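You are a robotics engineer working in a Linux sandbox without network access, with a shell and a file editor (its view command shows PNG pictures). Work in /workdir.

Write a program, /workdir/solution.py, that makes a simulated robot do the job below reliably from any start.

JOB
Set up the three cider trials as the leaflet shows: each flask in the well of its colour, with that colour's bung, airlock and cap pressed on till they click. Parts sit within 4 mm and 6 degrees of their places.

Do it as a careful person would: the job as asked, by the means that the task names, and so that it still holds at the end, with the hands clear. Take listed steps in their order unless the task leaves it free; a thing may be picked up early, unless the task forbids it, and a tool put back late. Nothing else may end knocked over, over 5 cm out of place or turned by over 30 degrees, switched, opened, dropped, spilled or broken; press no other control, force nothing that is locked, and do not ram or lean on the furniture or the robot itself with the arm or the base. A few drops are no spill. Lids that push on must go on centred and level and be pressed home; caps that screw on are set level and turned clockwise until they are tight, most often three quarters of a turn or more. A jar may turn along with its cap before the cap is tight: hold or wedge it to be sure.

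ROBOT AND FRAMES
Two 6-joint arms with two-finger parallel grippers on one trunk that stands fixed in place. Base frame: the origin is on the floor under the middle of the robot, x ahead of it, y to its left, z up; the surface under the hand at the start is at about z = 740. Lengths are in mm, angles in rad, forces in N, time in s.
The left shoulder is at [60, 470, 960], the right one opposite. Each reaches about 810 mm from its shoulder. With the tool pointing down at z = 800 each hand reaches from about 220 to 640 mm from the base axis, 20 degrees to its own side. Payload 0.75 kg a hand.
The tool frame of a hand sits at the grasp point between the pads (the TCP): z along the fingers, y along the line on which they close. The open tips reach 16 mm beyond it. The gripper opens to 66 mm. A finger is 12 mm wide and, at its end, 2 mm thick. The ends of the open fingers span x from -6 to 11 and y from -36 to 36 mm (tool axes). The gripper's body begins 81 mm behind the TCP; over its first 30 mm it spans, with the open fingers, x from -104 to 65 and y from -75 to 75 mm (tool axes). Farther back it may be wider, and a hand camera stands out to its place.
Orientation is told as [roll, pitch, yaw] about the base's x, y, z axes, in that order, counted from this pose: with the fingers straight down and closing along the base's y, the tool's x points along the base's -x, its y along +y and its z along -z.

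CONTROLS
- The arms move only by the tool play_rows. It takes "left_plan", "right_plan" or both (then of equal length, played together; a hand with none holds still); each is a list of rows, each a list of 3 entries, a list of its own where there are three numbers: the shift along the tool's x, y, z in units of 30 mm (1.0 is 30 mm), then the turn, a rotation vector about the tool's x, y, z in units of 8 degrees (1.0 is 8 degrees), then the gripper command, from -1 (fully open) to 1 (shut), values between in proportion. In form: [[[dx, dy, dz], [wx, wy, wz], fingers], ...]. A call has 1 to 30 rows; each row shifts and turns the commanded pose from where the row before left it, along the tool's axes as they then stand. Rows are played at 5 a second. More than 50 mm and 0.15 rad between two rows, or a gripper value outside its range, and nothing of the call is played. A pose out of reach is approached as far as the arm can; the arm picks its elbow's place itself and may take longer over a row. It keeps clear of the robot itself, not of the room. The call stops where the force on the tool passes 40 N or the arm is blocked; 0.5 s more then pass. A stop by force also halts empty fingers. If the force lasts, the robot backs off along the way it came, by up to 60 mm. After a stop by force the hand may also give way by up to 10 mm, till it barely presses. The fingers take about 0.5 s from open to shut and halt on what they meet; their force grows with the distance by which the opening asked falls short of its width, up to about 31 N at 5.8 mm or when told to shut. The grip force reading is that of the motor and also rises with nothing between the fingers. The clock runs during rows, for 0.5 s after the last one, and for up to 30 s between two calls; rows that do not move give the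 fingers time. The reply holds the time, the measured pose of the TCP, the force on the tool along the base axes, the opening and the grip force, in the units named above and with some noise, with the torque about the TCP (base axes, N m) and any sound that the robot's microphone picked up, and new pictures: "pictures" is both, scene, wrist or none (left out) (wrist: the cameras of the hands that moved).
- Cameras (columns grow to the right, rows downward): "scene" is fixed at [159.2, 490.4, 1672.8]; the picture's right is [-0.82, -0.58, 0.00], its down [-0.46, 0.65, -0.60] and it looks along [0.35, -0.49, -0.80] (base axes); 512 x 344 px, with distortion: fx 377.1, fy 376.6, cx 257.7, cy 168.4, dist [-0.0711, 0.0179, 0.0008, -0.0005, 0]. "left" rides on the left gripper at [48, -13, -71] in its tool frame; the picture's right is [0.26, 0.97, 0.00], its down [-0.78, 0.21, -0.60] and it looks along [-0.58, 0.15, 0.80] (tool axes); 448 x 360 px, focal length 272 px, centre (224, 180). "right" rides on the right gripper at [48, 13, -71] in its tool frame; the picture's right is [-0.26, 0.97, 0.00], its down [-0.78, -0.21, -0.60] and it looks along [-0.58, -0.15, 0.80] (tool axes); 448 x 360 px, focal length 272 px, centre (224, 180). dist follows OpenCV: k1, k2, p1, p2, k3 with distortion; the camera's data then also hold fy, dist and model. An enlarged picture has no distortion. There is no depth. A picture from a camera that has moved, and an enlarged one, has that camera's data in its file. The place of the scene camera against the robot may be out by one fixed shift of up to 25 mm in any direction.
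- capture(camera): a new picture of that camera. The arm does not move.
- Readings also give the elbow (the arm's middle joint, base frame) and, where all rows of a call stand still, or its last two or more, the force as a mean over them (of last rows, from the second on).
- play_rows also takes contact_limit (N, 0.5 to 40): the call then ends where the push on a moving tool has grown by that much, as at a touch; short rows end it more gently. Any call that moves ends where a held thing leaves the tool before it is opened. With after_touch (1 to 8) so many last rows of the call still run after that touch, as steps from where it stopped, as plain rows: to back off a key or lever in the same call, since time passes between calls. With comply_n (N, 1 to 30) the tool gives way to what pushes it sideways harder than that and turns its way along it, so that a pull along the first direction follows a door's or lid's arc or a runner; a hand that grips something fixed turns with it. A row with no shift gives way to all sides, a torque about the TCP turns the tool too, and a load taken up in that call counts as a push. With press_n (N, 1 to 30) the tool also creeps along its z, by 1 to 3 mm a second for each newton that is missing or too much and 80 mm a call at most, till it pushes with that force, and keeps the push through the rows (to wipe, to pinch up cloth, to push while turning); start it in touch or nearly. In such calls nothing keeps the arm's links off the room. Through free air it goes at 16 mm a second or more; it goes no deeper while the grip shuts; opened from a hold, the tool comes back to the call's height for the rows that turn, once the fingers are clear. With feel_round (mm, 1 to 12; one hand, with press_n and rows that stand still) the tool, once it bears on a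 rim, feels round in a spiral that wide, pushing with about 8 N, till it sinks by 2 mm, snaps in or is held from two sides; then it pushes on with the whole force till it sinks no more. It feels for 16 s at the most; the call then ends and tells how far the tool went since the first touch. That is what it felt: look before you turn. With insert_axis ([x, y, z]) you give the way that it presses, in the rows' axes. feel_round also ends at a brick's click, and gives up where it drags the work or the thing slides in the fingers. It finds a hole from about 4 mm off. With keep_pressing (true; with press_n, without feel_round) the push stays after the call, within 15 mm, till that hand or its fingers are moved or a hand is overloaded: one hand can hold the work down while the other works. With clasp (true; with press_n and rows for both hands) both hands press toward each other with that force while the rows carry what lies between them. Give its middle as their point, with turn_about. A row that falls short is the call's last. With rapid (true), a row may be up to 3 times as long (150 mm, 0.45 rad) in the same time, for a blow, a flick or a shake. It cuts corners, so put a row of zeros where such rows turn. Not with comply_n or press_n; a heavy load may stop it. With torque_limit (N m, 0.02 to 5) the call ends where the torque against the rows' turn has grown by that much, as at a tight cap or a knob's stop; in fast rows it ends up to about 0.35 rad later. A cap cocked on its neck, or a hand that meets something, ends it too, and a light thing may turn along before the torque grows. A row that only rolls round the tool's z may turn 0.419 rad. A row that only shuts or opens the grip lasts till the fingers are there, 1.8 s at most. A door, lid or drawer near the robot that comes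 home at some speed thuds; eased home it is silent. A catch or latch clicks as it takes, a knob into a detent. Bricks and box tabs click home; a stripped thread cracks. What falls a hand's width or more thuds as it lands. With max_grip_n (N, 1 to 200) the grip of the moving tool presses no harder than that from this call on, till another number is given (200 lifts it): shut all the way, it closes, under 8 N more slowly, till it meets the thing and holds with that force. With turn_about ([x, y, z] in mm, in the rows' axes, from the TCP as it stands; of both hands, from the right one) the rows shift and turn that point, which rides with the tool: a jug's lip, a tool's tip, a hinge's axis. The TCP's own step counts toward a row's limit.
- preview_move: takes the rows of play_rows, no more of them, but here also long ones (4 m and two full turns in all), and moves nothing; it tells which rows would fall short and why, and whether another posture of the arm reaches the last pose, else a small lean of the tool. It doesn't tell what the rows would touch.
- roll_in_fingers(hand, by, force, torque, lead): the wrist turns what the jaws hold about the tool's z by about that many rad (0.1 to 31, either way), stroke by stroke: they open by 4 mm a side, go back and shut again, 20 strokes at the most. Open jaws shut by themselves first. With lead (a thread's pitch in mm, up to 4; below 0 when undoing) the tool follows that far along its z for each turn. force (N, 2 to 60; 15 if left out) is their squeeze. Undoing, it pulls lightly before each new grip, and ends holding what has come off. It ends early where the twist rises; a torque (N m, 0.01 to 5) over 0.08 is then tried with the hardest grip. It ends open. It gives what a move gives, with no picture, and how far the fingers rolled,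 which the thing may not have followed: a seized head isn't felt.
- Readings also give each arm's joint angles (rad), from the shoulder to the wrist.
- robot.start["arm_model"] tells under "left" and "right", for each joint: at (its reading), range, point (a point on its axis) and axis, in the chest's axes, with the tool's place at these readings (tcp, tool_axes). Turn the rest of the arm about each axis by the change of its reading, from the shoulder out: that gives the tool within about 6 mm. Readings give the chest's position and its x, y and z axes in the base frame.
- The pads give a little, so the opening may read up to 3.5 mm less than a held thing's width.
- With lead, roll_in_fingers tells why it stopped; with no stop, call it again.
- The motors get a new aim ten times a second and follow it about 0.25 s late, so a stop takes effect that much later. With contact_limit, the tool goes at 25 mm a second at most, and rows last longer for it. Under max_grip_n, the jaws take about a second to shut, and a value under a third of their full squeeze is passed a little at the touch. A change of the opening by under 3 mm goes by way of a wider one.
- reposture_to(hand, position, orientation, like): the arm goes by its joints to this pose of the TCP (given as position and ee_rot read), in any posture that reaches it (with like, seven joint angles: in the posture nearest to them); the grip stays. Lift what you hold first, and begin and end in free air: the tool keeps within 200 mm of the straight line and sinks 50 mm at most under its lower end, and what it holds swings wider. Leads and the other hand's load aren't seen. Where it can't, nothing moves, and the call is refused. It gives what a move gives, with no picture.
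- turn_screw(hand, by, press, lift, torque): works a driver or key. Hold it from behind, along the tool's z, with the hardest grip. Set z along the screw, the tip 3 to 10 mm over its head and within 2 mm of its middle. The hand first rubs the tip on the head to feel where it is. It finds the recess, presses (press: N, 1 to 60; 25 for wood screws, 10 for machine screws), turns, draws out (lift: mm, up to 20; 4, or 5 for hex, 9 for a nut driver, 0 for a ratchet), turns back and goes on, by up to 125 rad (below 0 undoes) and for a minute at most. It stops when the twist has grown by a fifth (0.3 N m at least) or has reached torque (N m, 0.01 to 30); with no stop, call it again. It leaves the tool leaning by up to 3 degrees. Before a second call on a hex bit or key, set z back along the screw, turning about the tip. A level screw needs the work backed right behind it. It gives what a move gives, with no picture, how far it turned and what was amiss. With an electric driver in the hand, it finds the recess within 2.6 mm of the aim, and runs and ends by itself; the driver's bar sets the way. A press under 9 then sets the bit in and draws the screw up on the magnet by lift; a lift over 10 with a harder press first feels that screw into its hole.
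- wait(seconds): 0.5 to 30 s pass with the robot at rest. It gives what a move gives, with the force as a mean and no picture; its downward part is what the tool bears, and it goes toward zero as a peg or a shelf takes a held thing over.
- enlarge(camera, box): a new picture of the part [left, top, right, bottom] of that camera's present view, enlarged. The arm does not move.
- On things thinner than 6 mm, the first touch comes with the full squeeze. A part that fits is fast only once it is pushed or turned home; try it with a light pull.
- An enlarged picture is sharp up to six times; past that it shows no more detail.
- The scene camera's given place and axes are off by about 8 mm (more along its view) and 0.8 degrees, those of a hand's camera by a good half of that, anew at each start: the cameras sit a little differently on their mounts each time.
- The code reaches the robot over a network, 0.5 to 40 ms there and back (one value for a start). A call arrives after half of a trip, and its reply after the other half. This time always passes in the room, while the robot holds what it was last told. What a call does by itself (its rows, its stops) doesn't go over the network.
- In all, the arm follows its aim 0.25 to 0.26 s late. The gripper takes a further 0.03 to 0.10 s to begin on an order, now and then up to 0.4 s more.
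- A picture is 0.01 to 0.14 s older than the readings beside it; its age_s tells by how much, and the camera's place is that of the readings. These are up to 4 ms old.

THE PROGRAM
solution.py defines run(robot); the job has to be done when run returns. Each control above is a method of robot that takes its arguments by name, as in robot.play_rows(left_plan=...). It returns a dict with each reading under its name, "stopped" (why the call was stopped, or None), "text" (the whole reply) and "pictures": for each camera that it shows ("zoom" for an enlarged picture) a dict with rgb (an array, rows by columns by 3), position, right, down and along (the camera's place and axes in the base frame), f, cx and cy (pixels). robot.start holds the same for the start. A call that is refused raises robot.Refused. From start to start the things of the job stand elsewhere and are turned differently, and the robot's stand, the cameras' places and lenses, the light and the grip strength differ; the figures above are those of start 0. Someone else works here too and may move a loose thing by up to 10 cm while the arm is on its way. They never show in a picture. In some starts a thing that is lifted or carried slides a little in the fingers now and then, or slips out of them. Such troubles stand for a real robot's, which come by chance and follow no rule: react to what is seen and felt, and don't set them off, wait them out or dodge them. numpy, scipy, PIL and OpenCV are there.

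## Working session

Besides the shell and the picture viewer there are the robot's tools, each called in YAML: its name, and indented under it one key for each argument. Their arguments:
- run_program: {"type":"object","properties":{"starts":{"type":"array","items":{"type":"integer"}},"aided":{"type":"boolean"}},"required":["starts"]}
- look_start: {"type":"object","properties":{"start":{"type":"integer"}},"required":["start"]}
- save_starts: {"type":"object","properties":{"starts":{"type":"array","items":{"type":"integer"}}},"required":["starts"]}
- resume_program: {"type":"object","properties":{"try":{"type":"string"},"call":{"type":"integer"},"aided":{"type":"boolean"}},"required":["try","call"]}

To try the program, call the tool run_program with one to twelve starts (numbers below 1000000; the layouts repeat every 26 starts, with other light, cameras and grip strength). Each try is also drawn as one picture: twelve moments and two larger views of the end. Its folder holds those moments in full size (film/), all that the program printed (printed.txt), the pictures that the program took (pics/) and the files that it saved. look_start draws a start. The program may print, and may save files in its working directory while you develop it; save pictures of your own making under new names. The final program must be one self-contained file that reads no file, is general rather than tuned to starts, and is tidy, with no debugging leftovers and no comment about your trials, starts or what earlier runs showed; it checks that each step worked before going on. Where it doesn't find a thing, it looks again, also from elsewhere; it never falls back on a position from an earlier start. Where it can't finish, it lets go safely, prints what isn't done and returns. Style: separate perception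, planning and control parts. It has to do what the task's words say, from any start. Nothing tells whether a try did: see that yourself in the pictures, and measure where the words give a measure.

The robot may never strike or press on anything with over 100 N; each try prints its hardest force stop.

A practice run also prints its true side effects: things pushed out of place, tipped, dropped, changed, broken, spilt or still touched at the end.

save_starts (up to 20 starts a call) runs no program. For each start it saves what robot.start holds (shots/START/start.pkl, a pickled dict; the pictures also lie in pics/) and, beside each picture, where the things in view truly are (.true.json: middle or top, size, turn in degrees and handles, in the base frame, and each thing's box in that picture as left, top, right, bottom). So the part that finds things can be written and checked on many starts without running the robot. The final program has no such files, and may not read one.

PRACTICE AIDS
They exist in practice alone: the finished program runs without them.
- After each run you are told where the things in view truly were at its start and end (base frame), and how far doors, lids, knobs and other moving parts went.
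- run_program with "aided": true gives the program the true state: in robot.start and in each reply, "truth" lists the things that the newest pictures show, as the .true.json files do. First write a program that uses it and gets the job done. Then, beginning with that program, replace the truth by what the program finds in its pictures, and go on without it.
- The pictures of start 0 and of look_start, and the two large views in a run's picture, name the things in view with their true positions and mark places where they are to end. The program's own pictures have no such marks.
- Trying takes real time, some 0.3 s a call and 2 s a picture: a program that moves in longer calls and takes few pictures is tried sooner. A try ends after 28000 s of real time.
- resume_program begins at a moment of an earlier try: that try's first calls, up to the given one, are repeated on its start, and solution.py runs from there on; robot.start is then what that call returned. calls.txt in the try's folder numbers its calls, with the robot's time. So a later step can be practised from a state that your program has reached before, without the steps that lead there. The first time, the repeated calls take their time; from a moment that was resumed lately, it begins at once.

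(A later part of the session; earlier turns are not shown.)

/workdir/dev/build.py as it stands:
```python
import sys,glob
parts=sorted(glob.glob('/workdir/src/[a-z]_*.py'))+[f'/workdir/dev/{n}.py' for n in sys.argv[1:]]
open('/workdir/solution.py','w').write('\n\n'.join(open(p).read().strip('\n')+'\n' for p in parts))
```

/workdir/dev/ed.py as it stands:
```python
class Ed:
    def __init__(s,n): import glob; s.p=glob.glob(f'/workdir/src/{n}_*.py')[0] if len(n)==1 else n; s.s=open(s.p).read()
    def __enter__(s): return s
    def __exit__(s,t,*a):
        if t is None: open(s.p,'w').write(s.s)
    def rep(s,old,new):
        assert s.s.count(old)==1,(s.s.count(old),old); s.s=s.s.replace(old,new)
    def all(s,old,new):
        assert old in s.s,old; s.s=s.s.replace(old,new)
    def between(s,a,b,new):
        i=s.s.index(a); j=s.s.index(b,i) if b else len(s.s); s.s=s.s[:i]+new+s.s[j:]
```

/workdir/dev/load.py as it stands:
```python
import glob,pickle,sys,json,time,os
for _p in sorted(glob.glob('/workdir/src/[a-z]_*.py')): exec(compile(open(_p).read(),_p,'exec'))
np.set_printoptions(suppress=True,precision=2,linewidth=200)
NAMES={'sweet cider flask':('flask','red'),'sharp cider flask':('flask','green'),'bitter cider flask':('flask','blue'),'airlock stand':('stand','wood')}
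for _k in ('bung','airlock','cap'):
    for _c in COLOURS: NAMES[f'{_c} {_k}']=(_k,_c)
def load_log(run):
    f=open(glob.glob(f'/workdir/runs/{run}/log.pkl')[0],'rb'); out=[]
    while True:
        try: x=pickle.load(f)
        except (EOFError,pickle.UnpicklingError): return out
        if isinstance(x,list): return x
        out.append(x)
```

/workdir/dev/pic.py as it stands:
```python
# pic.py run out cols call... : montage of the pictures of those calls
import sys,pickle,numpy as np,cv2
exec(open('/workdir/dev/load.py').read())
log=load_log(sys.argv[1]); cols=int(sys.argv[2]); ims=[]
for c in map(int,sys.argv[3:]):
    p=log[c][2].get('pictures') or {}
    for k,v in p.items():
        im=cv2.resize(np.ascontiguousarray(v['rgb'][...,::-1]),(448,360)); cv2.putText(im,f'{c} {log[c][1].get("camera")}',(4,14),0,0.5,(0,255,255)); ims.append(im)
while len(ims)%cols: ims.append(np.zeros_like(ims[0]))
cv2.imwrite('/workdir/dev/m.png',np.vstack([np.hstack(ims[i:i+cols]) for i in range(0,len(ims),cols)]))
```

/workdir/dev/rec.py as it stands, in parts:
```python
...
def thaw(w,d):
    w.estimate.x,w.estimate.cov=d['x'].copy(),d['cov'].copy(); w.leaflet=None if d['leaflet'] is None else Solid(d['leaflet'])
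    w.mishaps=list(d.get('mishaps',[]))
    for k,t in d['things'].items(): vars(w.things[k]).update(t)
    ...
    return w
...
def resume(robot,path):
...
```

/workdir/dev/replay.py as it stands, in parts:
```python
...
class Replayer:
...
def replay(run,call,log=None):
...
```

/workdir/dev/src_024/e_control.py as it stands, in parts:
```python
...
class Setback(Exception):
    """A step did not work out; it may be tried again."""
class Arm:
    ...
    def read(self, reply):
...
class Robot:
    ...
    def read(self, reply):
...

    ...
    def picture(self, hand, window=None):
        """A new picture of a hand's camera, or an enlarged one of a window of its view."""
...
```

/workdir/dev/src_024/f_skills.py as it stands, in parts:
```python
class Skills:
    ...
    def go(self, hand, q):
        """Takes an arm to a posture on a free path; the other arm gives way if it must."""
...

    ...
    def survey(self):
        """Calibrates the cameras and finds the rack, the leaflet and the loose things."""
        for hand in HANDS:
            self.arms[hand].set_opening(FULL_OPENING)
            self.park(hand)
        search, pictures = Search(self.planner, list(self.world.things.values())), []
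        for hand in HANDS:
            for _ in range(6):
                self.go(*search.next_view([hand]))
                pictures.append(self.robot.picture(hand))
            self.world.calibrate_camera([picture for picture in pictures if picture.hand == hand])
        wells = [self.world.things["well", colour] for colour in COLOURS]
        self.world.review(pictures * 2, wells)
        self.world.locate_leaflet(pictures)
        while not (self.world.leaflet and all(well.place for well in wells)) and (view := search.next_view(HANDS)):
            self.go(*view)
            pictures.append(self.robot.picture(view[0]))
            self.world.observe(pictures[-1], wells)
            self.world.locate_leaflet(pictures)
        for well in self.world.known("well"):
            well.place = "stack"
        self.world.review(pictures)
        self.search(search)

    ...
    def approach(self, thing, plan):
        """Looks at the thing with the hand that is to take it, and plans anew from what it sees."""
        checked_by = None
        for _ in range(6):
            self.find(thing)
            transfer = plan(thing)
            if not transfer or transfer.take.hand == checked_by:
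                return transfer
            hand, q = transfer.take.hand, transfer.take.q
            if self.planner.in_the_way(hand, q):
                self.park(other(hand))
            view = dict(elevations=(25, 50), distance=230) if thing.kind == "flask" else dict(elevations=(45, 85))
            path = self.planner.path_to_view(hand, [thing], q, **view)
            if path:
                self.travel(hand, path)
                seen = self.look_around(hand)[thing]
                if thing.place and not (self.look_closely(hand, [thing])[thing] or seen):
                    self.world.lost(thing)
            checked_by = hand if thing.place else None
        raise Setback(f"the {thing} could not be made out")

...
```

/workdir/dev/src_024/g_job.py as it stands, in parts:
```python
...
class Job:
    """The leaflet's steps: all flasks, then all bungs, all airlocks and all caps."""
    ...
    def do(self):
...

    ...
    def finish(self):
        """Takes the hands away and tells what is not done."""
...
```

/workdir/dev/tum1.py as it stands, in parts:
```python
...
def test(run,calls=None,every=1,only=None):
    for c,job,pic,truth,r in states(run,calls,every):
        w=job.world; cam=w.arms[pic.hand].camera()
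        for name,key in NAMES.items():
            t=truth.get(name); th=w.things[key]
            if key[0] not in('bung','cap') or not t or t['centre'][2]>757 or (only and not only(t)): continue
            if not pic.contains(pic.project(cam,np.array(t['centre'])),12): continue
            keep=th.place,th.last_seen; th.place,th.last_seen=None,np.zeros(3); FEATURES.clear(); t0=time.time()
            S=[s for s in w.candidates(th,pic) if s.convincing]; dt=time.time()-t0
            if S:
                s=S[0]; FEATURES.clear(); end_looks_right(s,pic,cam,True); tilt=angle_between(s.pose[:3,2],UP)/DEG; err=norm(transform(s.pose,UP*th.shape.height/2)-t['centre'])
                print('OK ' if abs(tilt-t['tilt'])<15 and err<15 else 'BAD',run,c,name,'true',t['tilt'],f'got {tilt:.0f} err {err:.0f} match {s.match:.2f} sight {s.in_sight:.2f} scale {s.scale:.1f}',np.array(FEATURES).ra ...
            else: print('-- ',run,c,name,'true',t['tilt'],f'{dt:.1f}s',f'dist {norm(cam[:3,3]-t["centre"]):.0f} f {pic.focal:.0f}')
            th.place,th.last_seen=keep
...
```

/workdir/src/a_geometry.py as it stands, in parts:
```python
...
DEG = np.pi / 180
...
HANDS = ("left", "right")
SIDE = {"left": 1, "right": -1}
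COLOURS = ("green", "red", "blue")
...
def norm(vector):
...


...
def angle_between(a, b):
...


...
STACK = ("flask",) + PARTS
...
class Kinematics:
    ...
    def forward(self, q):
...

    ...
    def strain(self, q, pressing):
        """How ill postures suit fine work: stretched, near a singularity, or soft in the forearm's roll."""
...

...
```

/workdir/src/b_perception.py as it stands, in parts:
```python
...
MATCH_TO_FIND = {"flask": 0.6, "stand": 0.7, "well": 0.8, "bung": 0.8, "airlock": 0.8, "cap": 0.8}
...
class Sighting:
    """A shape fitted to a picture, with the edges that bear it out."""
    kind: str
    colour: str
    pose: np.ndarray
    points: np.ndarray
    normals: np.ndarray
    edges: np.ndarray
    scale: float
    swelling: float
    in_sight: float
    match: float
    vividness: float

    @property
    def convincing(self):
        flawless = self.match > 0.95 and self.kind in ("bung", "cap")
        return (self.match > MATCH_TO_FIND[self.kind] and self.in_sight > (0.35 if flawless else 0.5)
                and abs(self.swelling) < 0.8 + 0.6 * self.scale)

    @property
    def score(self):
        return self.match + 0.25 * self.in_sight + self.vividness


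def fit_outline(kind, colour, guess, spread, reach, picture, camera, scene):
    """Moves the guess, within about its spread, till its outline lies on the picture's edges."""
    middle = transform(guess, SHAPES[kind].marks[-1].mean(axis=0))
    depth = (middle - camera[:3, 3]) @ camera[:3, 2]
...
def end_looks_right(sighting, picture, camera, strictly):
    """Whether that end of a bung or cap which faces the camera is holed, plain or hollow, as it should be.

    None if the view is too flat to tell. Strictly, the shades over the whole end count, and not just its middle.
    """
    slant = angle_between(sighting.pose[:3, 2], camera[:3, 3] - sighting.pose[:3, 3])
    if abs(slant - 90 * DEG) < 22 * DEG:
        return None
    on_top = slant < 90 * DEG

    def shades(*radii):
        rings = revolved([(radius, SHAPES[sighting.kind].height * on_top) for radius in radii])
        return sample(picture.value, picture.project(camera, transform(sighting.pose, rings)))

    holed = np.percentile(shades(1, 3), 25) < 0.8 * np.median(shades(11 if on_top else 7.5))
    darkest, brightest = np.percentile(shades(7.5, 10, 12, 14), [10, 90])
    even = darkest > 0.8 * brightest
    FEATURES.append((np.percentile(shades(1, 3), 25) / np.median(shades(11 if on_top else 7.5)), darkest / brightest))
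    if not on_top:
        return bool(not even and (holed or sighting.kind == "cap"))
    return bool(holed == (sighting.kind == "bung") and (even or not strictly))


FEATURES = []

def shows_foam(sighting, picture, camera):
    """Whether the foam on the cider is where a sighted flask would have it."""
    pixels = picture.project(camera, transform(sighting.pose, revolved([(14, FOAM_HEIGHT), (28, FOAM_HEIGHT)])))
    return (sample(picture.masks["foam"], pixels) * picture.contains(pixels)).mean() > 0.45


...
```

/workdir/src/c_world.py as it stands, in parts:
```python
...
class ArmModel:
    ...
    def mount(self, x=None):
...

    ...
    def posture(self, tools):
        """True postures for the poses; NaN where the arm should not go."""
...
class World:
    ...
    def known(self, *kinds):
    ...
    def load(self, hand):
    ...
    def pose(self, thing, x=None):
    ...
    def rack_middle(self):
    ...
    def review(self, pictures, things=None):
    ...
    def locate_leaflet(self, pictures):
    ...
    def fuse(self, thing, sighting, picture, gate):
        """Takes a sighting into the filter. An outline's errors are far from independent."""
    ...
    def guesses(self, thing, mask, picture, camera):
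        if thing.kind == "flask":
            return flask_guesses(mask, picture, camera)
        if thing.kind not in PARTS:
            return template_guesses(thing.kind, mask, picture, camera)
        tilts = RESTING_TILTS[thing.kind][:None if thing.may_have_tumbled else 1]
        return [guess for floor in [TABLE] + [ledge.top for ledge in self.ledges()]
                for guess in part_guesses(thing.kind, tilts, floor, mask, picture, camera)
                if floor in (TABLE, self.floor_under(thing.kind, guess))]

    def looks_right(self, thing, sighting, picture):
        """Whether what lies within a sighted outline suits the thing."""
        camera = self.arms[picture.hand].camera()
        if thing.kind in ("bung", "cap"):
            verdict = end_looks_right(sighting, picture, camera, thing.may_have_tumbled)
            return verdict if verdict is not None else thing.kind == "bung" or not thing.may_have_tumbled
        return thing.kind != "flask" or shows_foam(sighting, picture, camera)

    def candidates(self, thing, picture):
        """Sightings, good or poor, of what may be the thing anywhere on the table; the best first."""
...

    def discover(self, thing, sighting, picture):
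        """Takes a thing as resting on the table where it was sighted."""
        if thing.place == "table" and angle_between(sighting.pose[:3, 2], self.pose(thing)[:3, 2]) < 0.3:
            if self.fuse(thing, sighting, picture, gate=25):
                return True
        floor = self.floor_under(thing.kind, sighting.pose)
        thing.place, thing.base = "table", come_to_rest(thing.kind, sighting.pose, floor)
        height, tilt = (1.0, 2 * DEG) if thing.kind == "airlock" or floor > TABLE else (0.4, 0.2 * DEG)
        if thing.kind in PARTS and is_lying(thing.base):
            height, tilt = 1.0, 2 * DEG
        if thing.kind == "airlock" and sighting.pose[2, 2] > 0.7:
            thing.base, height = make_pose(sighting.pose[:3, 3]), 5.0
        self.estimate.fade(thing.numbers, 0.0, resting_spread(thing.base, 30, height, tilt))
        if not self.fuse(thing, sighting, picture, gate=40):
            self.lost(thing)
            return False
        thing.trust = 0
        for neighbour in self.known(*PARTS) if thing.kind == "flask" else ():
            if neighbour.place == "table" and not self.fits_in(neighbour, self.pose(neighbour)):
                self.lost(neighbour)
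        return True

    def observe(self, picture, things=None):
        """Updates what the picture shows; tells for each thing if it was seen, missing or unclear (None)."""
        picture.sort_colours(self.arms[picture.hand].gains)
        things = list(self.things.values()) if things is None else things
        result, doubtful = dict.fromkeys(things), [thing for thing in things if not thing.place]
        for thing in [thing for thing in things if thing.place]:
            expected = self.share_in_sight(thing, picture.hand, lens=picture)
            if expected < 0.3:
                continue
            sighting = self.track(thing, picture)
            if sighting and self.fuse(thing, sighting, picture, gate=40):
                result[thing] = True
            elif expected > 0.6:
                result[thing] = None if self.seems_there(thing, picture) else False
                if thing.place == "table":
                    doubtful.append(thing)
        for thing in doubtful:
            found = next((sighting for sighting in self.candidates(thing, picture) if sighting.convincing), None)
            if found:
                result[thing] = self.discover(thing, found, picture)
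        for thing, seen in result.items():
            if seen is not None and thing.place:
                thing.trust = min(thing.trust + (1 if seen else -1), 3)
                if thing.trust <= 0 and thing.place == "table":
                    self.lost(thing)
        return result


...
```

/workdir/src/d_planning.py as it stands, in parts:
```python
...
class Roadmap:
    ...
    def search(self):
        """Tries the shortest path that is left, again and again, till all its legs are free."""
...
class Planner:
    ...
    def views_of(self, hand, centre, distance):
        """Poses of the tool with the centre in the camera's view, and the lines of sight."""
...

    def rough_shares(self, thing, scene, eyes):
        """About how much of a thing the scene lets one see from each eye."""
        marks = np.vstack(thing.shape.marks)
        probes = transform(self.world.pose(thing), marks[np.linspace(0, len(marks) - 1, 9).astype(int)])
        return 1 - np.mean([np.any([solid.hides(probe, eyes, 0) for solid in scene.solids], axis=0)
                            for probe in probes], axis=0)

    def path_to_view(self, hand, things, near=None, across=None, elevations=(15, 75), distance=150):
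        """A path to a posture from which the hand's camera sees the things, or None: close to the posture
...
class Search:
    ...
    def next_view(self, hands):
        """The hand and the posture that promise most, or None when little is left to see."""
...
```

```bash
cd /workdir; sed -i '2i import time' dev/tum1.py; OMP_NUM_THREADS=1 python dev/tum1.py t 025_start3 025_start7 | cut -c1-200
```

```text
BAD 025_start3 85 blue cap true 180 got 92 err 10 match 0.98 sight 1.00 scale 0.8 [0.99 0.69] [(92, np.float64(1.46)), (179, np.float64(1.46)), (91, np.float64(1.42)), (91, np.float64(1.4))] 0.2s
OK  025_start3 87 blue cap true 180 got 179 err 5 match 1.00 sight 1.00 scale 0.9 [1.08 0.52] [(179, np.float64(1.47))] 0.2s
OK  025_start3 88 blue cap true 180 got 180 err 6 match 1.00 sight 1.00 scale 3.4 [1.14 0.43] [(179, np.float64(1.51))] 0.2s
OK  025_start3 90 blue cap true 180 got 178 err 3 match 0.98 sight 1.00 scale 1.7 [1.06 0.56] [(178, np.float64(1.57))] 0.2s
OK  025_start3 91 blue cap true 180 got 179 err 3 match 0.97 sight 1.00 scale 4.1 [1.07 0.49] [(178, np.float64(1.52))] 0.2s
OK  025_start3 93 blue cap true 180 got 179 err 4 match 1.00 sight 1.00 scale 1.7 [1.04 0.49] [(178, np.float64(1.45))] 0.2s
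OK  025_start3 94 blue cap true 180 got 179 err 4 match 1.00 sight 1.00 scale 3.8 [1.   0.38] [(179, np.float64(1.47)), (88, np.float64(1.3))] 0.2s
--  025_start3 110 blue cap true 180 0.0s dist 509 f 516
OK  025_start3 160 blue bung true 180 got 180 err 3 match 1.00 sight 1.00 scale 0.8 [0.33 0.77] [(179, np.float64(1.55))] 0.3s
OK  025_start3 162 blue bung true 180 got 180 err 2 match 1.00 sight 1.00 scale 0.9 [0.31 0.72] [(179, np.float64(1.51))] 0.3s
OK  025_start3 163 blue bung true 180 got 180 err 2 match 1.00 sight 1.00 scale 3.2 [0.26 0.69] [(179, np.float64(1.53))] 0.4s
OK  025_start3 165 blue bung true 180 got 179 err 2 match 1.00 sight 1.00 scale 1.6 [0.22 0.68] [(178, np.float64(1.55))] 0.3s
OK  025_start3 166 blue bung true 180 got 179 err 1 match 1.00 sight 1.00 scale 3.7 [0.24 0.72] [(179, np.float64(1.55))] 0.4s
OK  025_start3 169 blue bung true 180 got 180 err 2 match 1.00 sight 1.00 scale 1.3 [0.27 0.67] [(179, np.float64(1.5))] 0.3s
OK  025_start3 170 blue bung true 180 got 180 err 2 match 1.00 sight 1.00 scale 3.5 [0.26 0.66] [(179, np.float64(1.54))] 0.3s
OK  025_start7 88 blue cap true 180 got 179 err 2 match 0.96 sight 1.00 scale 0.8 [1.09 0.58] [(179, np.float64(1.4)), (93, np.float64(1.37)), (93, np.float64(1.37)), (93, np.float64(1.33))] 0.2s
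OK  025_start7 90 blue cap true 180 got 179 err 3 match 0.97 sight 1.00 scale 0.9 [1.03 0.56] [(179, np.float64(1.4))] 0.2s
OK  025_start7 91 blue cap true 180 got 179 err 4 match 1.00 sight 1.00 scale 3.3 [1.14 0.47] [(178, np.float64(1.45))] 0.2s
OK  025_start7 93 blue cap true 180 got 178 err 3 match 1.00 sight 1.00 scale 1.7 [1.1  0.65] [(178, np.float64(1.51))] 0.2s
OK  025_start7 94 blue cap true 180 got 179 err 3 match 1.00 sight 1.00 scale 3.5 [1.11 0.55] [(178, np.float64(1.52))] 0.2s
OK  025_start7 96 blue cap true 180 got 179 err 4 match 1.00 sight 1.00 scale 1.7 [1.13 0.54] [(178, np.float64(1.44))] 0.2s
OK  025_start7 97 blue cap true 180 got 179 err 4 match 1.00 sight 1.00 scale 3.4 [1.05 0.46] [(178, np.float64(1.43)), (89, np.float64(1.28)), (89, np.float64(1.27))] 0.2s
--  025_start7 120 blue cap true 180 0.1s dist 382 f 272
--  025_start7 124 blue cap true 180 0.1s dist 390 f 272
--  025_start7 126 blue cap true 180 0.0s dist 388 f 272
OK  025_start7 133 red bung true 68 got 70 err 3 match 1.00 sight 1.00 scale 0.9 [] [(69, np.float64(1.64)), (70, np.float64(1.63))] 0.3s
OK  025_start7 135 red bung true 68 got 69 err 6 match 1.00 sight 1.00 scale 0.9 [] [(69, np.float64(1.57)), (67, np.float64(1.53))] 0.3s
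OK  025_start7 136 red bung true 68 got 68 err 3 match 1.00 sight 1.00 scale 3.3 [] [(68, np.float64(1.57)), (69, np.float64(1.57))] 0.4s
OK  025_start7 138 red bung true 68 got 67 err 4 match 0.95 sight 1.00 scale 1.8 [] [(66, np.float64(1.64)), (70, np.float64(1.57))] 0.3s
--  025_start7 138 blue cap true 180 0.0s dist 349 f 272
OK  025_start7 139 red bung true 68 got 67 err 4 match 0.99 sight 1.00 scale 4.2 [] [(67, np.float64(1.68)), (70, np.float64(1.65))] 0.4s
OK  025_start7 141 red bung true 68 got 67 err 3 match 0.99 sight 1.00 scale 1.8 [] [(67, np.float64(1.58)), (87, np.float64(1.45))] 0.3s
OK  025_start7 142 red bung true 68 got 67 err 3 match 1.00 sight 1.00 scale 3.4 [] [(67, np.float64(1.59)), (87, np.float64(1.5))] 0.4s
OK  025_start7 144 blue cap true 180 got 180 err 5 match 0.97 sight 1.00 scale 1.1 [0.86 0.4 ] [(179, np.float64(1.36))] 0.1s
--  025_start7 148 blue cap true 180 0.2s dist 233 f 272
--  025_start7 150 blue cap true 180 0.1s dist 222 f 272
OK  025_start7 159 red bung true 68 got 72 err 4 match 0.96 sight 0.47 scale 0.9 [] [(71, np.float64(1.39))] 0.3s
OK  025_start7 159 blue bung true 68 got 70 err 3 match 1.00 sight 1.00 scale 0.9 [] [(70, np.float64(1.5)), (69, np.float64(1.48))] 0.3s
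OK  025_start7 159 blue cap true 180 got 178 err 3 match 1.00 sight 1.00 scale 0.7 [1.09 0.69] [(178, np.float64(1.42))] 0.3s
OK  025_start7 161 red bung true 68 got 68 err 4 match 1.00 sight 1.00 scale 0.7 [] [(68, np.float64(1.58)), (61, np.float64(1.51)), (68, np.float64(1.42))] 0.3s
BAD 025_start7 161 blue bung true 68 got 95 err 2 match 0.88 sight 1.00 scale 0.9 [] [(95, np.float64(1.38))] 0.3s
--  025_start7 161 blue cap true 180 0.1s dist 321 f 272
OK  025_start7 162 blue bung true 68 got 68 err 2 match 1.00 sight 1.00 scale 3.6 [0.29 0.9 ] [(67, np.float64(1.51)), (68, np.float64(1.51))] 0.4s
OK  025_start7 164 blue bung true 68 got 66 err 6 match 0.99 sight 1.00 scale 1.8 [] [(66, np.float64(1.53)), (70, np.float64(1.49))] 0.3s
OK  025_start7 164 blue cap true 180 got 179 err 4 match 1.00 sight 1.00 scale 1.1 [1.02 0.57] [(178, np.float64(1.43))] 0.3s
OK  025_start7 165 blue bung true 68 got 67 err 5 match 0.99 sight 1.00 scale 4.2 [] [(67, np.float64(1.53)), (69, np.float64(1.51))] 0.4s
OK  025_start7 167 blue bung true 68 got 68 err 8 match 1.00 sight 1.00 scale 1.8 [] [(67, np.float64(1.49)), (68, np.float64(1.49))] 0.3s
OK  025_start7 167 blue cap true 180 got 179 err 8 match 0.98 sight 1.00 scale 1.1 [0.91 0.58] [(178, np.float64(1.42))] 0.3s
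OK  025_start7 168 blue bung true 68 got 69 err 4 match 1.00 sight 1.00 scale 3.9 [] [(68, np.float64(1.46)), (68, np.float64(1.46))] 0.4s
```

```bash
cd /workdir; sed -i 's/round(s.score,2)/round(float(s.score),2)/' dev/tum1.py; (OMP_NUM_THREADS=1 python dev/tum1.py 3 024_start27 024_start28 024_start42 024_start44 024_start45 024_start48 > dev/o1.txt &  OMP_NUM_THREADS=1 python dev/tum1.py 3 024_start50 024_start51 024_start52 024_start61 024_start63 023_start26 > dev/o2.txt; wait); cat dev/o1.txt dev/o2.txt | cut -c1-3 | sort | uniq -c; grep -h BAD dev/o1.txt dev/o2.txt | cut -c1-180
```

```text
    229 -- 
     45 BAD
    382 OK 
BAD 024_start27 84 red bung true 0 got 0 err 17 match 1.00 sight 0.65 scale 0.6 [] [(0, 1.41)] 0.3s
BAD 024_start27 324 green cap true 0 got 180 err 8 match 1.00 sight 0.44 scale 1.7 [1.01 0.22] [(179, 1.35)] 0.1s
BAD 024_start28 12 red bung true 0 got 179 err 4 match 1.00 sight 0.78 scale 0.9 [0.71 0.32] [(179, 1.63)] 0.4s
BAD 024_start28 27 green cap true 0 got 93 err 12 match 1.00 sight 1.00 scale 0.7 [1.03 0.51] [(93, 1.7), (0, 1.7), (93, 1.68), (93, 1.54)] 0.2s
BAD 024_start28 171 blue cap true 0 got 90 err 14 match 1.00 sight 0.37 scale 0.7 [1.   0.45] [(90, 1.38), (90, 1.38), (179, 1.38), (90, 1.38)] 0.3s
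BAD 024_start28 207 green bung true 0 got 180 err 10 match 1.00 sight 1.00 scale 5.4 [0.4  0.76] [(179, 1.69), (0, 1.69)] 0.5s
BAD 024_start42 78 green bung true 0 got 70 err 6 match 0.93 sight 0.52 scale 2.8 [] [(69, 1.45), (73, 1.39)] 0.3s
BAD 024_start42 183 blue cap true 0 got 90 err 54 match 1.00 sight 0.45 scale 0.3 [0.73 0.64] [(89, 1.36), (89, 1.36)] 0.2s
BAD 024_start42 285 red cap true 0 got 178 err 3 match 0.96 sight 0.43 scale 0.8 [0.86 0.24] [(177, 1.54), (90, 1.51)] 0.3s
BAD 024_start42 297 green cap true 0 got 179 err 9 match 1.00 sight 0.40 scale 0.5 [0.97 0.3 ] [(179, 1.43)] 0.1s
BAD 024_start42 306 red cap true 0 got 179 err 5 match 1.00 sight 0.56 scale 0.9 [1.   0.33] [(178, 1.58)] 0.3s
BAD 024_start42 312 green cap true 0 got 179 err 7 match 0.97 sight 0.57 scale 0.8 [1.01 0.35] [(179, 1.5)] 0.1s
BAD 024_start42 336 red cap true 0 got 91 err 14 match 1.00 sight 0.45 scale 0.9 [1.01 0.48] [(91, 1.46), (92, 1.46), (179, 1.45)] 0.2s
BAD 024_start42 348 red cap true 0 got 91 err 15 match 1.00 sight 1.00 scale 0.6 [1.06 0.5 ] [(90, 1.65), (90, 1.65), (0, 1.65), (91, 1.63)] 0.3s
BAD 024_start42 381 red bung true 68 got 92 err 3 match 0.96 sight 0.69 scale 0.6 [] [(91, 1.42), (91, 1.42), (88, 1.33)] 0.5s
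BAD 024_start42 393 red cap true 0 got 178 err 5 match 1.00 sight 0.48 scale 0.8 [0.98 0.22] [(178, 1.43)] 0.3s
BAD 024_start42 399 red cap true 0 got 92 err 14 match 1.00 sight 0.43 scale 0.9 [1.02 0.5 ] [(91, 1.43), (179, 1.43), (91, 1.43)] 0.3s
BAD 024_start42 405 red bung true 68 got 87 err 5 match 1.00 sight 1.00 scale 0.6 [] [(87, 1.58), (66, 1.57), (73, 1.56), (67, 1.42), (89, 1.39)] 0.3s
BAD 024_start42 411 red cap true 0 got 95 err 244 match 0.81 sight 1.00 scale 0.7 [0.77 0.74] [(94, 1.5)] 0.2s
BAD 024_start42 435 red bung true 68 got 95 err 2 match 0.97 sight 1.00 scale 0.7 [] [(94, 1.6)] 0.3s
BAD 024_start42 465 green cap true 0 got 178 err 7 match 0.97 sight 0.59 scale 0.8 [1.   0.37] [(178, 1.55)] 0.1s
BAD 024_start42 477 red cap true 0 got 93 err 244 match 0.83 sight 1.00 scale 0.8 [1.03 0.74] [(92, 1.5)] 0.2s
BAD 024_start42 483 blue bung true 0 got 69 err 3 match 0.81 sight 0.54 scale 0.7 [] [(69, 1.23), (93, 1.22)] 0.2s
BAD 024_start42 495 red bung true 68 got 88 err 3 match 1.00 sight 1.00 scale 0.6 [] [(88, 1.59), (88, 1.59), (73, 1.58), (66, 1.56)] 0.2s
BAD 024_start44 12 blue cap true 0 got 94 err 9 match 1.00 sight 1.00 scale 0.8 [0.98 0.66] [(93, 1.42), (0, 1.42), (94, 1.4), (94, 1.4)] 0.1s
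BAD 024_start44 27 green bung true 0 got 90 err 3 match 1.00 sight 1.00 scale 0.4 [0.71 0.21] [(90, 1.49), (0, 1.48), (92, 1.29)] 0.2s
BAD 024_start44 138 green bung true 0 got 71 err 7 match 1.00 sight 1.00 scale 0.3 [0.75 0.28] [(70, 1.43), (68, 1.43), (0, 1.42), (91, 1.33), (91, 1.32)] 0.3s
BAD 024_start44 138 blue bung true 0 got 69 err 6 match 1.00 sight 1.00 scale 0.3 [0.75 0.41] [(68, 1.39), (70, 1.39)] 0.2s
BAD 024_start45 12 blue cap true 0 got 92 err 10 match 1.00 sight 1.00 scale 0.8 [1.03 0.61] [(92, 1.44), (92, 1.44), (0, 1.44), (93, 1.33)] 0.2s
BAD 024_start45 303 green cap true 0 got 179 err 4 match 1.00 sight 0.76 scale 0.6 [0.89 0.37] [(179, 1.45)] 0.1s
BAD 024_start48 6 red bung true 0 got 70 err 3 match 0.84 sight 0.52 scale 0.8 [] [(69, 1.44)] 0.2s
BAD 024_start50 27 blue bung true 0 got 71 err 6 match 0.88 sight 0.85 scale 0.7 [0.8  0.39] [(70, 1.32)] 0.3s
BAD 024_start51 138 red cap true 0 got 180 err 7 match 1.00 sight 0.56 scale 1.0 [1.   0.33] [(179, 1.42)] 0.3s
BAD 024_start51 144 blue cap true 0 got 91 err 14 match 1.00 sight 0.36 scale 1.2 [1.   0.52] [(91, 1.35), (0, 1.34)] 0.2s
BAD 024_start52 6 green cap true 0 got 91 err 19 match 1.00 sight 1.00 scale 0.7 [1.08 0.58] [(91, 1.55), (91, 1.55), (90, 1.54), (0, 1.54)] 0.1s
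BAD 024_start52 6 red cap true 0 got 178 err 6 match 1.00 sight 0.35 scale 0.8 [0.97 0.28] [(178, 1.42)] 0.1s
BAD 024_start52 54 red cap true 0 got 180 err 5 match 1.00 sight 0.42 scale 1.4 [0.64 0.23] [(179, 1.39)] 0.2s
BAD 024_start61 186 green cap true 0 got 179 err 8 match 1.00 sight 0.53 scale 1.2 [1.01 0.29] [(179, 1.44), (90, 1.43), (90, 1.43)] 0.1s
BAD 024_start61 465 red cap true 0 got 180 err 10 match 1.00 sight 0.45 scale 2.3 [1.   0.17] [(179, 1.39)] 0.1s
BAD 024_start63 141 red bung true 0 got 90 err 9 match 1.00 sight 0.42 scale 0.5 [] [(90, 1.31)] 0.3s
BAD 023_start26 6 green cap true 0 got 93 err 18 match 1.00 sight 1.00 scale 0.6 [1.02 0.65] [(92, 1.58), (0, 1.57), (92, 1.49), (92, 1.48)] 0.2s
BAD 023_start26 6 red cap true 0 got 179 err 6 match 1.00 sight 0.45 scale 0.6 [0.74 0.3 ] [(179, 1.46)] 0.1s
BAD 023_start26 12 blue cap true 0 got 92 err 19 match 1.00 sight 0.78 scale 0.6 [1.06 0.56] [(91, 1.4), (0, 1.4), (91, 1.4), (91, 1.4), (92, 1.3)] 0.1s
BAD 023_start26 57 red cap true 0 got 180 err 5 match 1.00 sight 0.41 scale 1.6 [0.88 0.26] [(179, 1.41)] 0.2s
BAD 023_start26 519 green cap true 0 got 178 err 6 match 0.91 sight 1.00 scale 3.2 [0.99 0.78] [(178, 1.3)] 0.2s
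```

```bash
cd /workdir; python - <<'EOF'
import re,numpy as np
E={'bung':[],'cap':[]}
for l in open('dev/o1.txt').readlines()+open('dev/o2.txt').readlines():
    m=re.match(r'OK  (\S+ \d+) (\w+) (\w+) true 0 .* sight (\S+) scale (\S+) \[(\S+) +(\S+) *\]',l)
    if m and float(m[4])>0.85 and float(m[5])>1.3: E[m[3]].append((float(m[7]),m[1]))
for k,v in E.items(): print(k,len(v),sorted(v)[:10],np.percentile([x[0] for x in v],[10,50]))
EOF
python dev/pic.py 023_start26 2 519; cp dev/m.png dev/m0.png; python dev/pic.py 024_start28 2 207;  python -c "
import cv2,numpy as np
a=np.hstack([cv2.imread('/workdir/dev/m0.png')[:,:448],cv2.imread('/workdir/dev/m.png')[:,:448]]); cv2.imwrite('/workdir/dev/m.png',a)"
```

```text
bung 46 [(0.81, '024_start27 267'), (0.81, '024_start50 279'), (0.83, '023_start26 390'), (0.85, '024_start44 297'), (0.87, '024_start51 297'), (0.88, '024_start42 237'), (0.88, '024_start48 279'), (0.88, '024_start61 261'), (0.89, '024_start50 207'), (0.89, '024_start63 198')] [0.875 0.935]
cap 55 [(0.84, '024_start52 513'), (0.85, '024_start50 483'), (0.86, '023_start26 591'), (0.86, '024_start48 447'), (0.87, '024_start44 429'), (0.87, '024_start52 90'), (0.87, '024_start61 150'), (0.88, '024_start63 441'), (0.89, '023_start26 588'), (0.89, '024_start61 561')] [0.87 0.95]
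```

View /workdir/dev/m.png

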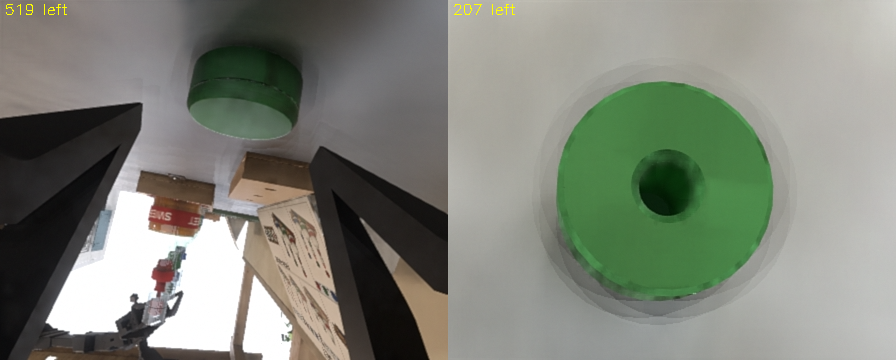

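```bash
cd /workdir; python - <<'EOF'
exec(open('/workdir/dev/ed.py').read())
with Ed('b') as e:
    e.between('''    holed = np.percentile(shades(1, 3)''','def shows_foam','''    holed = np.percentile(shades(1, 3), 25) < 0.8 * np.median(shades(11 if on_top else 7.5))
    darkest, brightest = np.percentile(shades(7.5, 10, 12, 14), [10, 90])
    hollow = darkest < 0.7 * brightest
    if sighting.kind == "bung":
        return bool(holed)
    return bool(not (holed or strictly and hollow) if on_top else hollow)


''')
    e.rep('''    None if the view is too flat to tell. Strictly, the shades over the whole end count, and not just its middle.
''','''    None if the view is too flat to tell. Only if taken strictly is a cap's top checked for being hollow.
''')
    e.rep('''    @property
    def convincing(self):
        flawless = self.match > 0.95 and self.kind in ("bung", "cap")
        return (self.match > MATCH_TO_FIND[self.kind] and self.in_sight > (0.35 if flawless else 0.5)
                and abs(self.swelling) < 0.8 + 0.6 * self.scale)
''','''    @property
    def clear(self):
        return self.in_sight > 0.85 and self.scale > 1.3

    @property
    def tumbled(self):
        return self.pose[2, 2] < (-0.7 if self.kind in ("airlock", "stand") else 0.7)

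    @property
    def convincing(self):
        flawless = self.match > 0.95 and self.kind in ("bung", "cap")
        return (self.match > MATCH_TO_FIND[self.kind] and self.in_sight > (0.35 if flawless else 0.5)
                and abs(self.swelling) < 0.8 + 0.6 * self.scale and (self.clear or not self.tumbled))
''')
    e.rep('return self.match + 0.25 * self.in_sight + self.vividness','return self.match + 0.25 * self.in_sight + self.vividness - 0.04 * self.tumbled')
with Ed('c') as e:
    e.rep('end_looks_right(sighting, picture, camera, thing.may_have_tumbled)','end_looks_right(sighting, picture, camera, thing.may_have_tumbled and sighting.clear)')
    e.rep('''    def discover(self, thing, sighting, picture):''','''    def best_find(self, thing, picture):
        return next((sighting for sighting in self.candidates(thing, picture) if sighting.convincing), None)

    def is_outdone(self, thing, sighting, picture):
        """Whether a bung or cap that may have tumbled suits a clear picture better when it lies another way."""
        if not (thing.kind in ("bung", "cap") and thing.place == "table" and thing.may_have_tumbled and sighting.clear):
            return False
        rival = self.best_find(thing, picture)
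        return (bool(rival) and angle_between(rival.pose[:3, 2], sighting.pose[:3, 2]) > 0.3
                and (rival.match > sighting.match + 0.06 or not self.looks_right(thing, sighting, picture)))

    def discover(self, thing, sighting, picture):''')
    e.rep('if sighting and self.fuse(thing, sighting, picture, gate=40):','if sighting and not self.is_outdone(thing, sighting, picture) and self.fuse(thing, sighting, picture, 40):')
    e.rep('''            found = next((sighting for sighting in self.candidates(thing, picture) if sighting.convincing), None)
            if found:
''','''            if found := self.best_find(thing, picture):
''')
with Ed('d') as e:
    e.rep('''    def rough_shares(self''','''    def leaflet_views(self):
        """High postures over the rack's near side, from which each hand sees what stands behind it from two sides."""
        rack = self.world.rack_middle()
        for hand, slant in itertools.product(HANDS, (25 * DEG, 3 * DEG)):
            arm = self.world.arms[hand]
            tools, sight_lines = self.views_of(hand, rack + [270, 0, 70], 330)
            postures = arm.posture(tools)
            cost = arm.kinematics.strain(postures, False) + np.linalg.norm(sight_lines, axis=1) / 200
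            cost += 6 * np.abs(np.arctan2(sight_lines[:, 1], sight_lines[:, 0]) + SIDE[hand] * slant)
            cost += 100 * ((tools[:, 2, 3] < 990) | (tools[:, 0, 3] > rack[0] + 40))
            if cost.min(initial=100) < 100:
                yield hand, postures[cost.argmin()]

    def rough_shares(self''')
with Ed('f') as e:
    e.between('''        self.world.locate_leaflet(pictures)
        while not''','''        self.world.review(pictures)
''','''        while not all(well.place for well in wells) and (view := search.next_view(HANDS)):
            self.go(*view)
            pictures.append(self.robot.picture(view[0]))
            self.world.observe(pictures[-1], wells)
        if not self.world.known("well"):
            raise Setback("the rack is nowhere to be seen")
        for view in self.planner.leaflet_views():
            self.go(*view)
            pictures.append(self.robot.picture(view[0]))
        self.world.locate_leaflet(pictures)
        if not self.world.leaflet:
            raise Setback("the leaflet is nowhere to be seen")
        for well in self.world.known("well"):
            well.place = "stack"
''')
    e.rep('''            view = dict(elevations=(25, 50), distance=230) if thing.kind == "flask" else dict(elevations=(45, 85))
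            path = self.planner.path_to_view(hand, [thing], q, **view)
''','''            if thing.kind == "flask":
                path = self.planner.path_to_view(hand, [thing], q, elevations=(25, 50), distance=230)
            else:
                path = self.planner.path_to_view(hand, [thing], q, elevations=(45, 60 if thing.may_have_tumbled else 85))
''')
EOF
sed -i 's/FEATURES.clear(); //g; s/,np.array(FEATURES).ravel()//' dev/tum1.py
(OMP_NUM_THREADS=1 python dev/tum1.py 3 024_start27 024_start28 024_start42 024_start44 024_start45 024_start48 > dev/o1.txt &  OMP_NUM_THREADS=1 python dev/tum1.py 3 024_start50 024_start51 024_start52 024_start61 024_start63 023_start26 > dev/o2.txt; OMP_NUM_THREADS=1 python dev/tum1.py t 025_start3 025_start7 >> dev/o2.txt; wait); cat dev/o1.txt dev/o2.txt | cut -c1-3 | sort | uniq -c; grep -h BAD dev/o1.txt dev/o2.txt | cut -c1-180; grep -h "^OK.*true [16][80]" dev/o[12].txt | wc -l
```

```text
    268 -- 
      7 BAD
    430 OK 
BAD 024_start27 84 red bung true 0 got 0 err 17 match 1.00 sight 0.65 scale 0.6 [(0, 1.41)] 0.3s
BAD 025_start3 85 blue cap true 180 got 1 err 6 match 0.98 sight 1.00 scale 0.8 [(0, 1.46)] 0.1s
BAD 025_start3 87 blue cap true 180 got 1 err 5 match 1.00 sight 1.00 scale 0.9 [(0, 1.47)] 0.2s
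BAD 025_start7 88 blue cap true 180 got 1 err 2 match 0.96 sight 1.00 scale 0.8 [(0, 1.4)] 0.1s
BAD 025_start7 90 blue cap true 180 got 1 err 4 match 0.95 sight 1.00 scale 0.9 [(1, 1.38)] 0.2s
BAD 025_start7 159 blue cap true 180 got 2 err 4 match 1.00 sight 1.00 scale 0.8 [(1, 1.42)] 0.2s
BAD 025_start7 167 blue cap true 180 got 2 err 5 match 1.00 sight 1.00 scale 1.2 [(1, 1.44)] 0.3s
25
```

```bash
cd /workdir; cat > dev/res.py <<'EOF'
FLASKPICS=False
def _run(robot):
    path=open('/workdir/dev/arg.txt').read().split()[0]
    sk,cp=resume(robot,path); job=Job.__new__(Job)
    job.skills,job.world,job.planner=sk,sk.world,sk.planner
    job.steps=[job.world.things[k,c] for k in STACK for c in COLOURS]; job.brought_forward,job.reasons=set(),{}
    sk.survey=lambda: None
    try: job.do()
    finally: job.finish()
EOF
python dev/build.py rec full res; echo /workdir/runs/025_start3/cp_tumbled.pkl > dev/arg.txt; tail -3 runs/025_start3/calls.txt; cat > dev/lf3.py <<'EOF'
exec(open('/workdir/dev/replay.py').read())
for run in ('024_start47','024_start42','023_start38','024_start27'):
    log=load_log(run); job=Job(Replayer(log,0,10**6)); thaw(job.world,pickle.load(open(f'/workdir/runs/{run}/cp_survey.pkl','rb'))['world'])
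    print(run,job.world.rack_middle())
    for h,q in job.planner.leaflet_views():
        T=job.world.arms[h].kinematics.forward(q); print(h,T[:3,3].round(),T[:3,2],(T@job.world.arms[h].mount())[:3,2],q)
EOF
python dev/lf3.py
```

```text
168 327.6 s play_rows
169 327.6 s capture
170 327.9 s enlarge
024_start47 [493.28   3.29 772.26]
left [479. 136. 994.] [ 0.22 -0.13 -0.97] [ 0.74 -0.25 -0.63] [-0.69  0.45  1.17  0.04  1.26 -0.17]
left [454.  57. 994.] [ 0.25 -0.07 -0.97] [ 0.78 -0.05 -0.63] [-0.86  0.64  0.85  0.15  1.43 -0.6 ]
right [ 475. -131. 1003.] [ 0.22  0.13 -0.97] [ 0.74  0.25 -0.63] [ 0.7   0.45  1.15 -0.05  1.29  0.19]
right [ 450.  -52. 1003.] [ 0.25  0.07 -0.97] [ 0.78  0.05 -0.63] [ 0.87  0.66  0.8  -0.15  1.47  0.61]
024_start42 [ 488.17 -201.16  772.3 ]
left [ 372.  -28. 1054.] [ 0.43 -0.25 -0.87] [ 0.86 -0.31 -0.41] [-1.1   0.53  0.91  0.29  1.26 -0.61]
left [144. -97. 995.] [ 0.84 -0.22 -0.5 ] [ 0.99 -0.1   0.1 ] [-1.73  0.68  1.1   1.07  1.38 -1.7 ]
right [ 521. -312. 1067.] [ 0.  0. -1.] [ 0.57  0.15 -0.8 ] [ 0.33  0.5   0.83  0.    1.81 -0.19]
right [ 501. -247. 1067.] [ 0.  0. -1.] [ 0.59  0.   -0.8 ] [0.47 0.54 0.77 0.   1.84 0.21]
023_start38 [ 540.45 -150.19  772.39]
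left [ 426.    9. 1056.] [ 0.43 -0.25 -0.87] [ 0.85 -0.32 -0.41] [-0.97  0.52  0.93  0.23  1.23 -0.48]
left [ 426.    9. 1056.] [ 0.43 -0.25 -0.87] [ 0.85 -0.32 -0.41] [-0.97  0.52  0.93  0.23  1.23 -0.48]
right [ 527. -280.  994.] [ 0.22  0.13 -0.97] [ 0.74  0.25 -0.63] [ 0.37  0.34  1.36  0.04  1.19 -0.16]
right [ 570. -185. 1091.] [ 0.48  0.13 -0.87] [ 0.91  0.08 -0.41] [ 0.56  0.5   0.83 -0.15  1.3   0.3 ]
024_start27 [488.44   6.15 772.44]
left [462. 118. 993.] [ 0.22 -0.13 -0.97] [ 0.74 -0.25 -0.62] [-0.74  0.45  1.18  0.06  1.26 -0.23]
left [443.  38. 993.] [ 0.25 -0.07 -0.97] [ 0.78 -0.05 -0.62] [-0.9   0.69  0.77  0.16  1.47 -0.64]
right [ 468. -119.  998.] [ 0.22  0.13 -0.97] [ 0.74  0.25 -0.62] [ 0.73  0.47  1.14 -0.06  1.28  0.22]
right [446. -39. 998.] [ 0.25  0.07 -0.97] [ 0.78  0.05 -0.62] [ 0.89  0.7   0.74 -0.15  1.49  0.63]
```

```bash
cd /workdir; python - <<'EOF'
exec(open('/workdir/dev/ed.py').read())
with Ed('d') as e:
    e.rep('(tools[:, 0, 3] > rack[0] + 40))','(np.abs(rack[0] - 45 - tools[:, 0, 3]) > 85))')
EOF
python dev/lf3.py | sed -n 6,10p; python dev/build.py rec full res
```

```text
024_start42 [ 488.17 -201.16  772.3 ]
left [ 372.  -28. 1054.] [ 0.43 -0.25 -0.87] [ 0.86 -0.31 -0.41] [-1.1   0.53  0.91  0.29  1.26 -0.61]
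left [ 372.  -28. 1054.] [ 0.43 -0.25 -0.87] [ 0.86 -0.31 -0.41] [-1.1   0.53  0.91  0.29  1.26 -0.61]
right [ 521. -312. 1067.] [ 0.  0. -1.] [ 0.57  0.15 -0.8 ] [ 0.33  0.5   0.83  0.    1.81 -0.19]
right [ 501. -247. 1067.] [ 0.  0. -1.] [ 0.59  0.   -0.8 ] [0.47 0.54 0.77 0.   1.84 0.21]
```

resume_program:
  try: "025_start3"
  call: 170
  aided: true

```text
start 3: the program ran to its end; ended at 1088 s after 516 calls; force stops 0; side effects: none; picture: runs/026_start3/film.png
truly, at the start (base frame, mm): sweet cider flask middle [430.0, -224.0, 805.0], turned -102.0 degrees; sharp cider flask middle [570.0, -335.0, 805.0], turned -142.0 degrees; bitter cider flask middle [549.0, -156.0, 805.0], turned 26.0 degrees; red bung middle [314.0, 177.0, 754.0], turned 159.0 degrees; red airlock middle [315.0, 383.0, 756.0], turned 101.0 degrees; red cap middle [432.0, 571.0, 748.0], turned -124.0 degrees; green bung middle [752.0, 340.0, 754.0], turned -101.0 degrees; green airlock middle [617.0, 89.0, 756.0], turned 67.0 degrees; green cap middle [295.0, 281.0, 748.0], turned -60.0 degrees; blue bung middle [380.0, 463.0, 754.0], turned -92.0 degrees; blue airlock middle [501.0, 376.0, 756.0], turned 165.0 degrees; blue cap middle [340.0, 104.0, 748.0], turned 166.0 degrees; airlock stand middle [595.0, 385.0, 750.0], turned -90.0 degrees
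truly, at the end (base frame, mm): sweet cider flask middle [494.0, 209.0, 815.0], turned -42.0 degrees; sharp cider flask middle [494.0, 100.0, 815.0], turned -74.0 degrees; bitter cider flask middle [494.0, -10.0, 815.0], turned 42.0 degrees; red bung middle [494.0, 209.0, 881.0], turned 174.0 degrees; red airlock middle [494.0, 209.0, 919.0], turned 49.0 degrees; red cap middle [494.0, 209.0, 955.0], turned -178.0 degrees; green bung middle [494.0, 100.0, 881.0], turned 115.0 degrees; green airlock middle [494.0, 100.0, 919.0], turned 148.0 degrees; green cap middle [494.0, 100.0, 955.0], turned 1.0 degrees; blue bung middle [494.0, -10.0, 881.0], turned 67.0 degrees; blue airlock middle [494.0, -10.0, 919.0], turned 44.0 degrees; blue cap middle [494.0, -10.0, 955.0], turned 65.0 degrees; airlock stand middle [595.0, 385.0, 750.0], turned -90.0 degrees
The three trials are set up.
939s 517 calls; relay ga | relay gf | relay rf | relay bc | relay rb | relay bb
```

```bash
cd /workdir; grep -n "===\|take \|set_down\|SETBACK\|press " runs/026_start3/notes.txt | cut -c1-210 | head -70
```

```text
1:=== forward green airlock t=1s
6:take green airlock left cost 0.71 widths [32. 32.] sq False q [-0.62  1.12  0.79  0.1   0.71 -0.29] open 66 at [585.  99. 757.] z [ 0.44 -0.24 -0.86]
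14:set_down green airlock at [320. -80. 756.]
23:=== install green flask t=32s
28:take green flask right cost 0.09 widths [36 36] sq True q [ 0.25  0.71  1.16 -0.    1.27 -0.01] open 66 at [ 568. -339.  740.] z [ 0. -0. -1.]
38:set_down green flask at [360.   0. 740.]
51:take green flask left cost 0.11 widths [36 36] sq True q [-1.01  0.72  1.15 -0.01  1.09  0.04] open 66 at [358.  -6. 740.] z [ 0.09 -0.15 -0.98]
78:press green flask True [-1.23  0.08  1.11]
82:=== install red flask t=147s
87:take red flask right cost 0.10 widths [36 36] sq True q [ 0.59  0.45  1.63 -0.    1.06  0.06] open 66 at [ 428. -226.  740.] z [ 0. -0. -1.]
94:set_down red flask at [360.   0. 740.]
107:take red flask left cost 0.10 widths [36 36] sq True q [-1.01  0.79  1.02 -0.    1.24  0.04] open 66 at [360.  -3. 740.] z [ 0.05 -0.08 -1.  ]
133:press red flask True [-0.74  0.08  1.29]
137:=== forward blue cap t=272s
142:take blue cap right cost 0.63 widths [39 39] sq True q [ 1.1   0.95  1.24 -0.76  0.42  1.07] open 61 at [401.  75. 756.] z [ 0.51  0.39 -0.77]
149:set_down blue cap at [ 320. -480.  760.]
158:=== install blue flask t=308s
163:take blue flask right cost 0.23 widths [36 36] sq True q [ 0.58  0.59  1.47 -0.05  0.56  0.09] open 66 at [ 547. -160.  741.] z [ 0.43  0.25 -0.87]
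190:press blue flask True [-1.   -0.63  0.92]
194:=== install green bung t=352s
199:take green bung left cost 0.06 widths [34 34] sq True q [ 0.03  0.58  1.73  0.    0.74 -0.02] open 66 at [509. 484. 740.] z [ 0.09  0.   -1.  ]
230:press green bung True [-0.25  0.1  -0.6 ]
234:=== install red bung t=406s
241:take red bung right cost 0.15 widths [34 34] sq True q [ 0.14  0.15  2.57  0.    0.42 -0.06] open 66 at [ 281. -438.  740.] z [ 0.  0. -1.]
248:set_down red bung at [360.   0. 740.]
262:take red bung left cost 0.05 widths [34 34] sq True q [-1.    0.97  0.96 -0.    1.21  0.06] open 66 at [362.   1. 740.] z [-0. -0. -1.]
289:press red bung True [ 0.34  0.46 -0.85]
293:=== install blue bung t=522s
298:take blue bung right cost 0.31 widths [34 34] sq True q [0.82 0.8  1.58 0.1  1.45 0.11] open 66 at [ 270. -216.  769.] z [-0.51 -0.39 -0.77]
305:set_down blue bung at [ 520. -230.  757.]
317:take blue bung right cost 0.78 widths [34 34] sq True q [0.17 1.11 0.93 0.71 1.49 1.04] open 66 at [ 520. -226.  757.] z [-0.38  0.6  -0.71]
344:press blue bung True [ 1.25 -1.09 -0.56]
348:=== install green airlock t=630s
353:take green airlock right cost 0.82 widths [32 32] sq True q [0.57 0.71 1.78 0.95 0.91 0.96] open 66 at [319. -81. 757.] z [-0.34  0.55 -0.77]
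383:press green airlock True [ 1.26 -0.23  0.79]
387:=== install red airlock t=702s
392:take red airlock left cost 0.94 widths [32 32] sq True q [-0.14  0.83  1.66 -0.23  1.58  2.91] open 66 at [284. 374. 755.] z [-0.8  -0.11 -0.59]
418:press red airlock True [ 1.3   0.55 -0.3 ]
422:=== install blue airlock t=755s
427:take blue airlock left cost 0.76 widths [32 32] sq True q [ 0.12  0.89  1.43 -0.75  1.27 -0.8 ] open 46 at [497. 336. 756.] z [-0.18 -0.68 -0.71]
455:press blue airlock True [ 1.11 -0.6   0.34]
459:=== install green cap t=803s
464:take green cap left cost 0.16 widths [39 39] sq True q [-1.09  0.68  1.61 -0.13  0.7   0.57] open 66 at [273.  30. 740.] z [-0.   -0.17 -0.98]
493:press green cap True [ 0.91 -0.44 -0.83]
497:=== install red cap t=852s
502:take red cap left cost 0.06 widths [39 39] sq True q [-0.6   0.47  2.04 -0.    0.63  0.02] open 66 at [359. 267. 740.] z [ 0. -0. -1.]
530:press red cap True [ 0.54 -0.02 -0.07]
534:=== install blue cap t=890s
539:take blue cap right cost 0.76 widths [39 39] sq True q [ 0.49  0.56  2.21 -0.77  1.03 -0.43] open 66 at [ 329. -482.  759.] z [-0.06 -0.71 -0.7 ]
566:press blue cap True [ 0.24 -0.45 -2.55]
```

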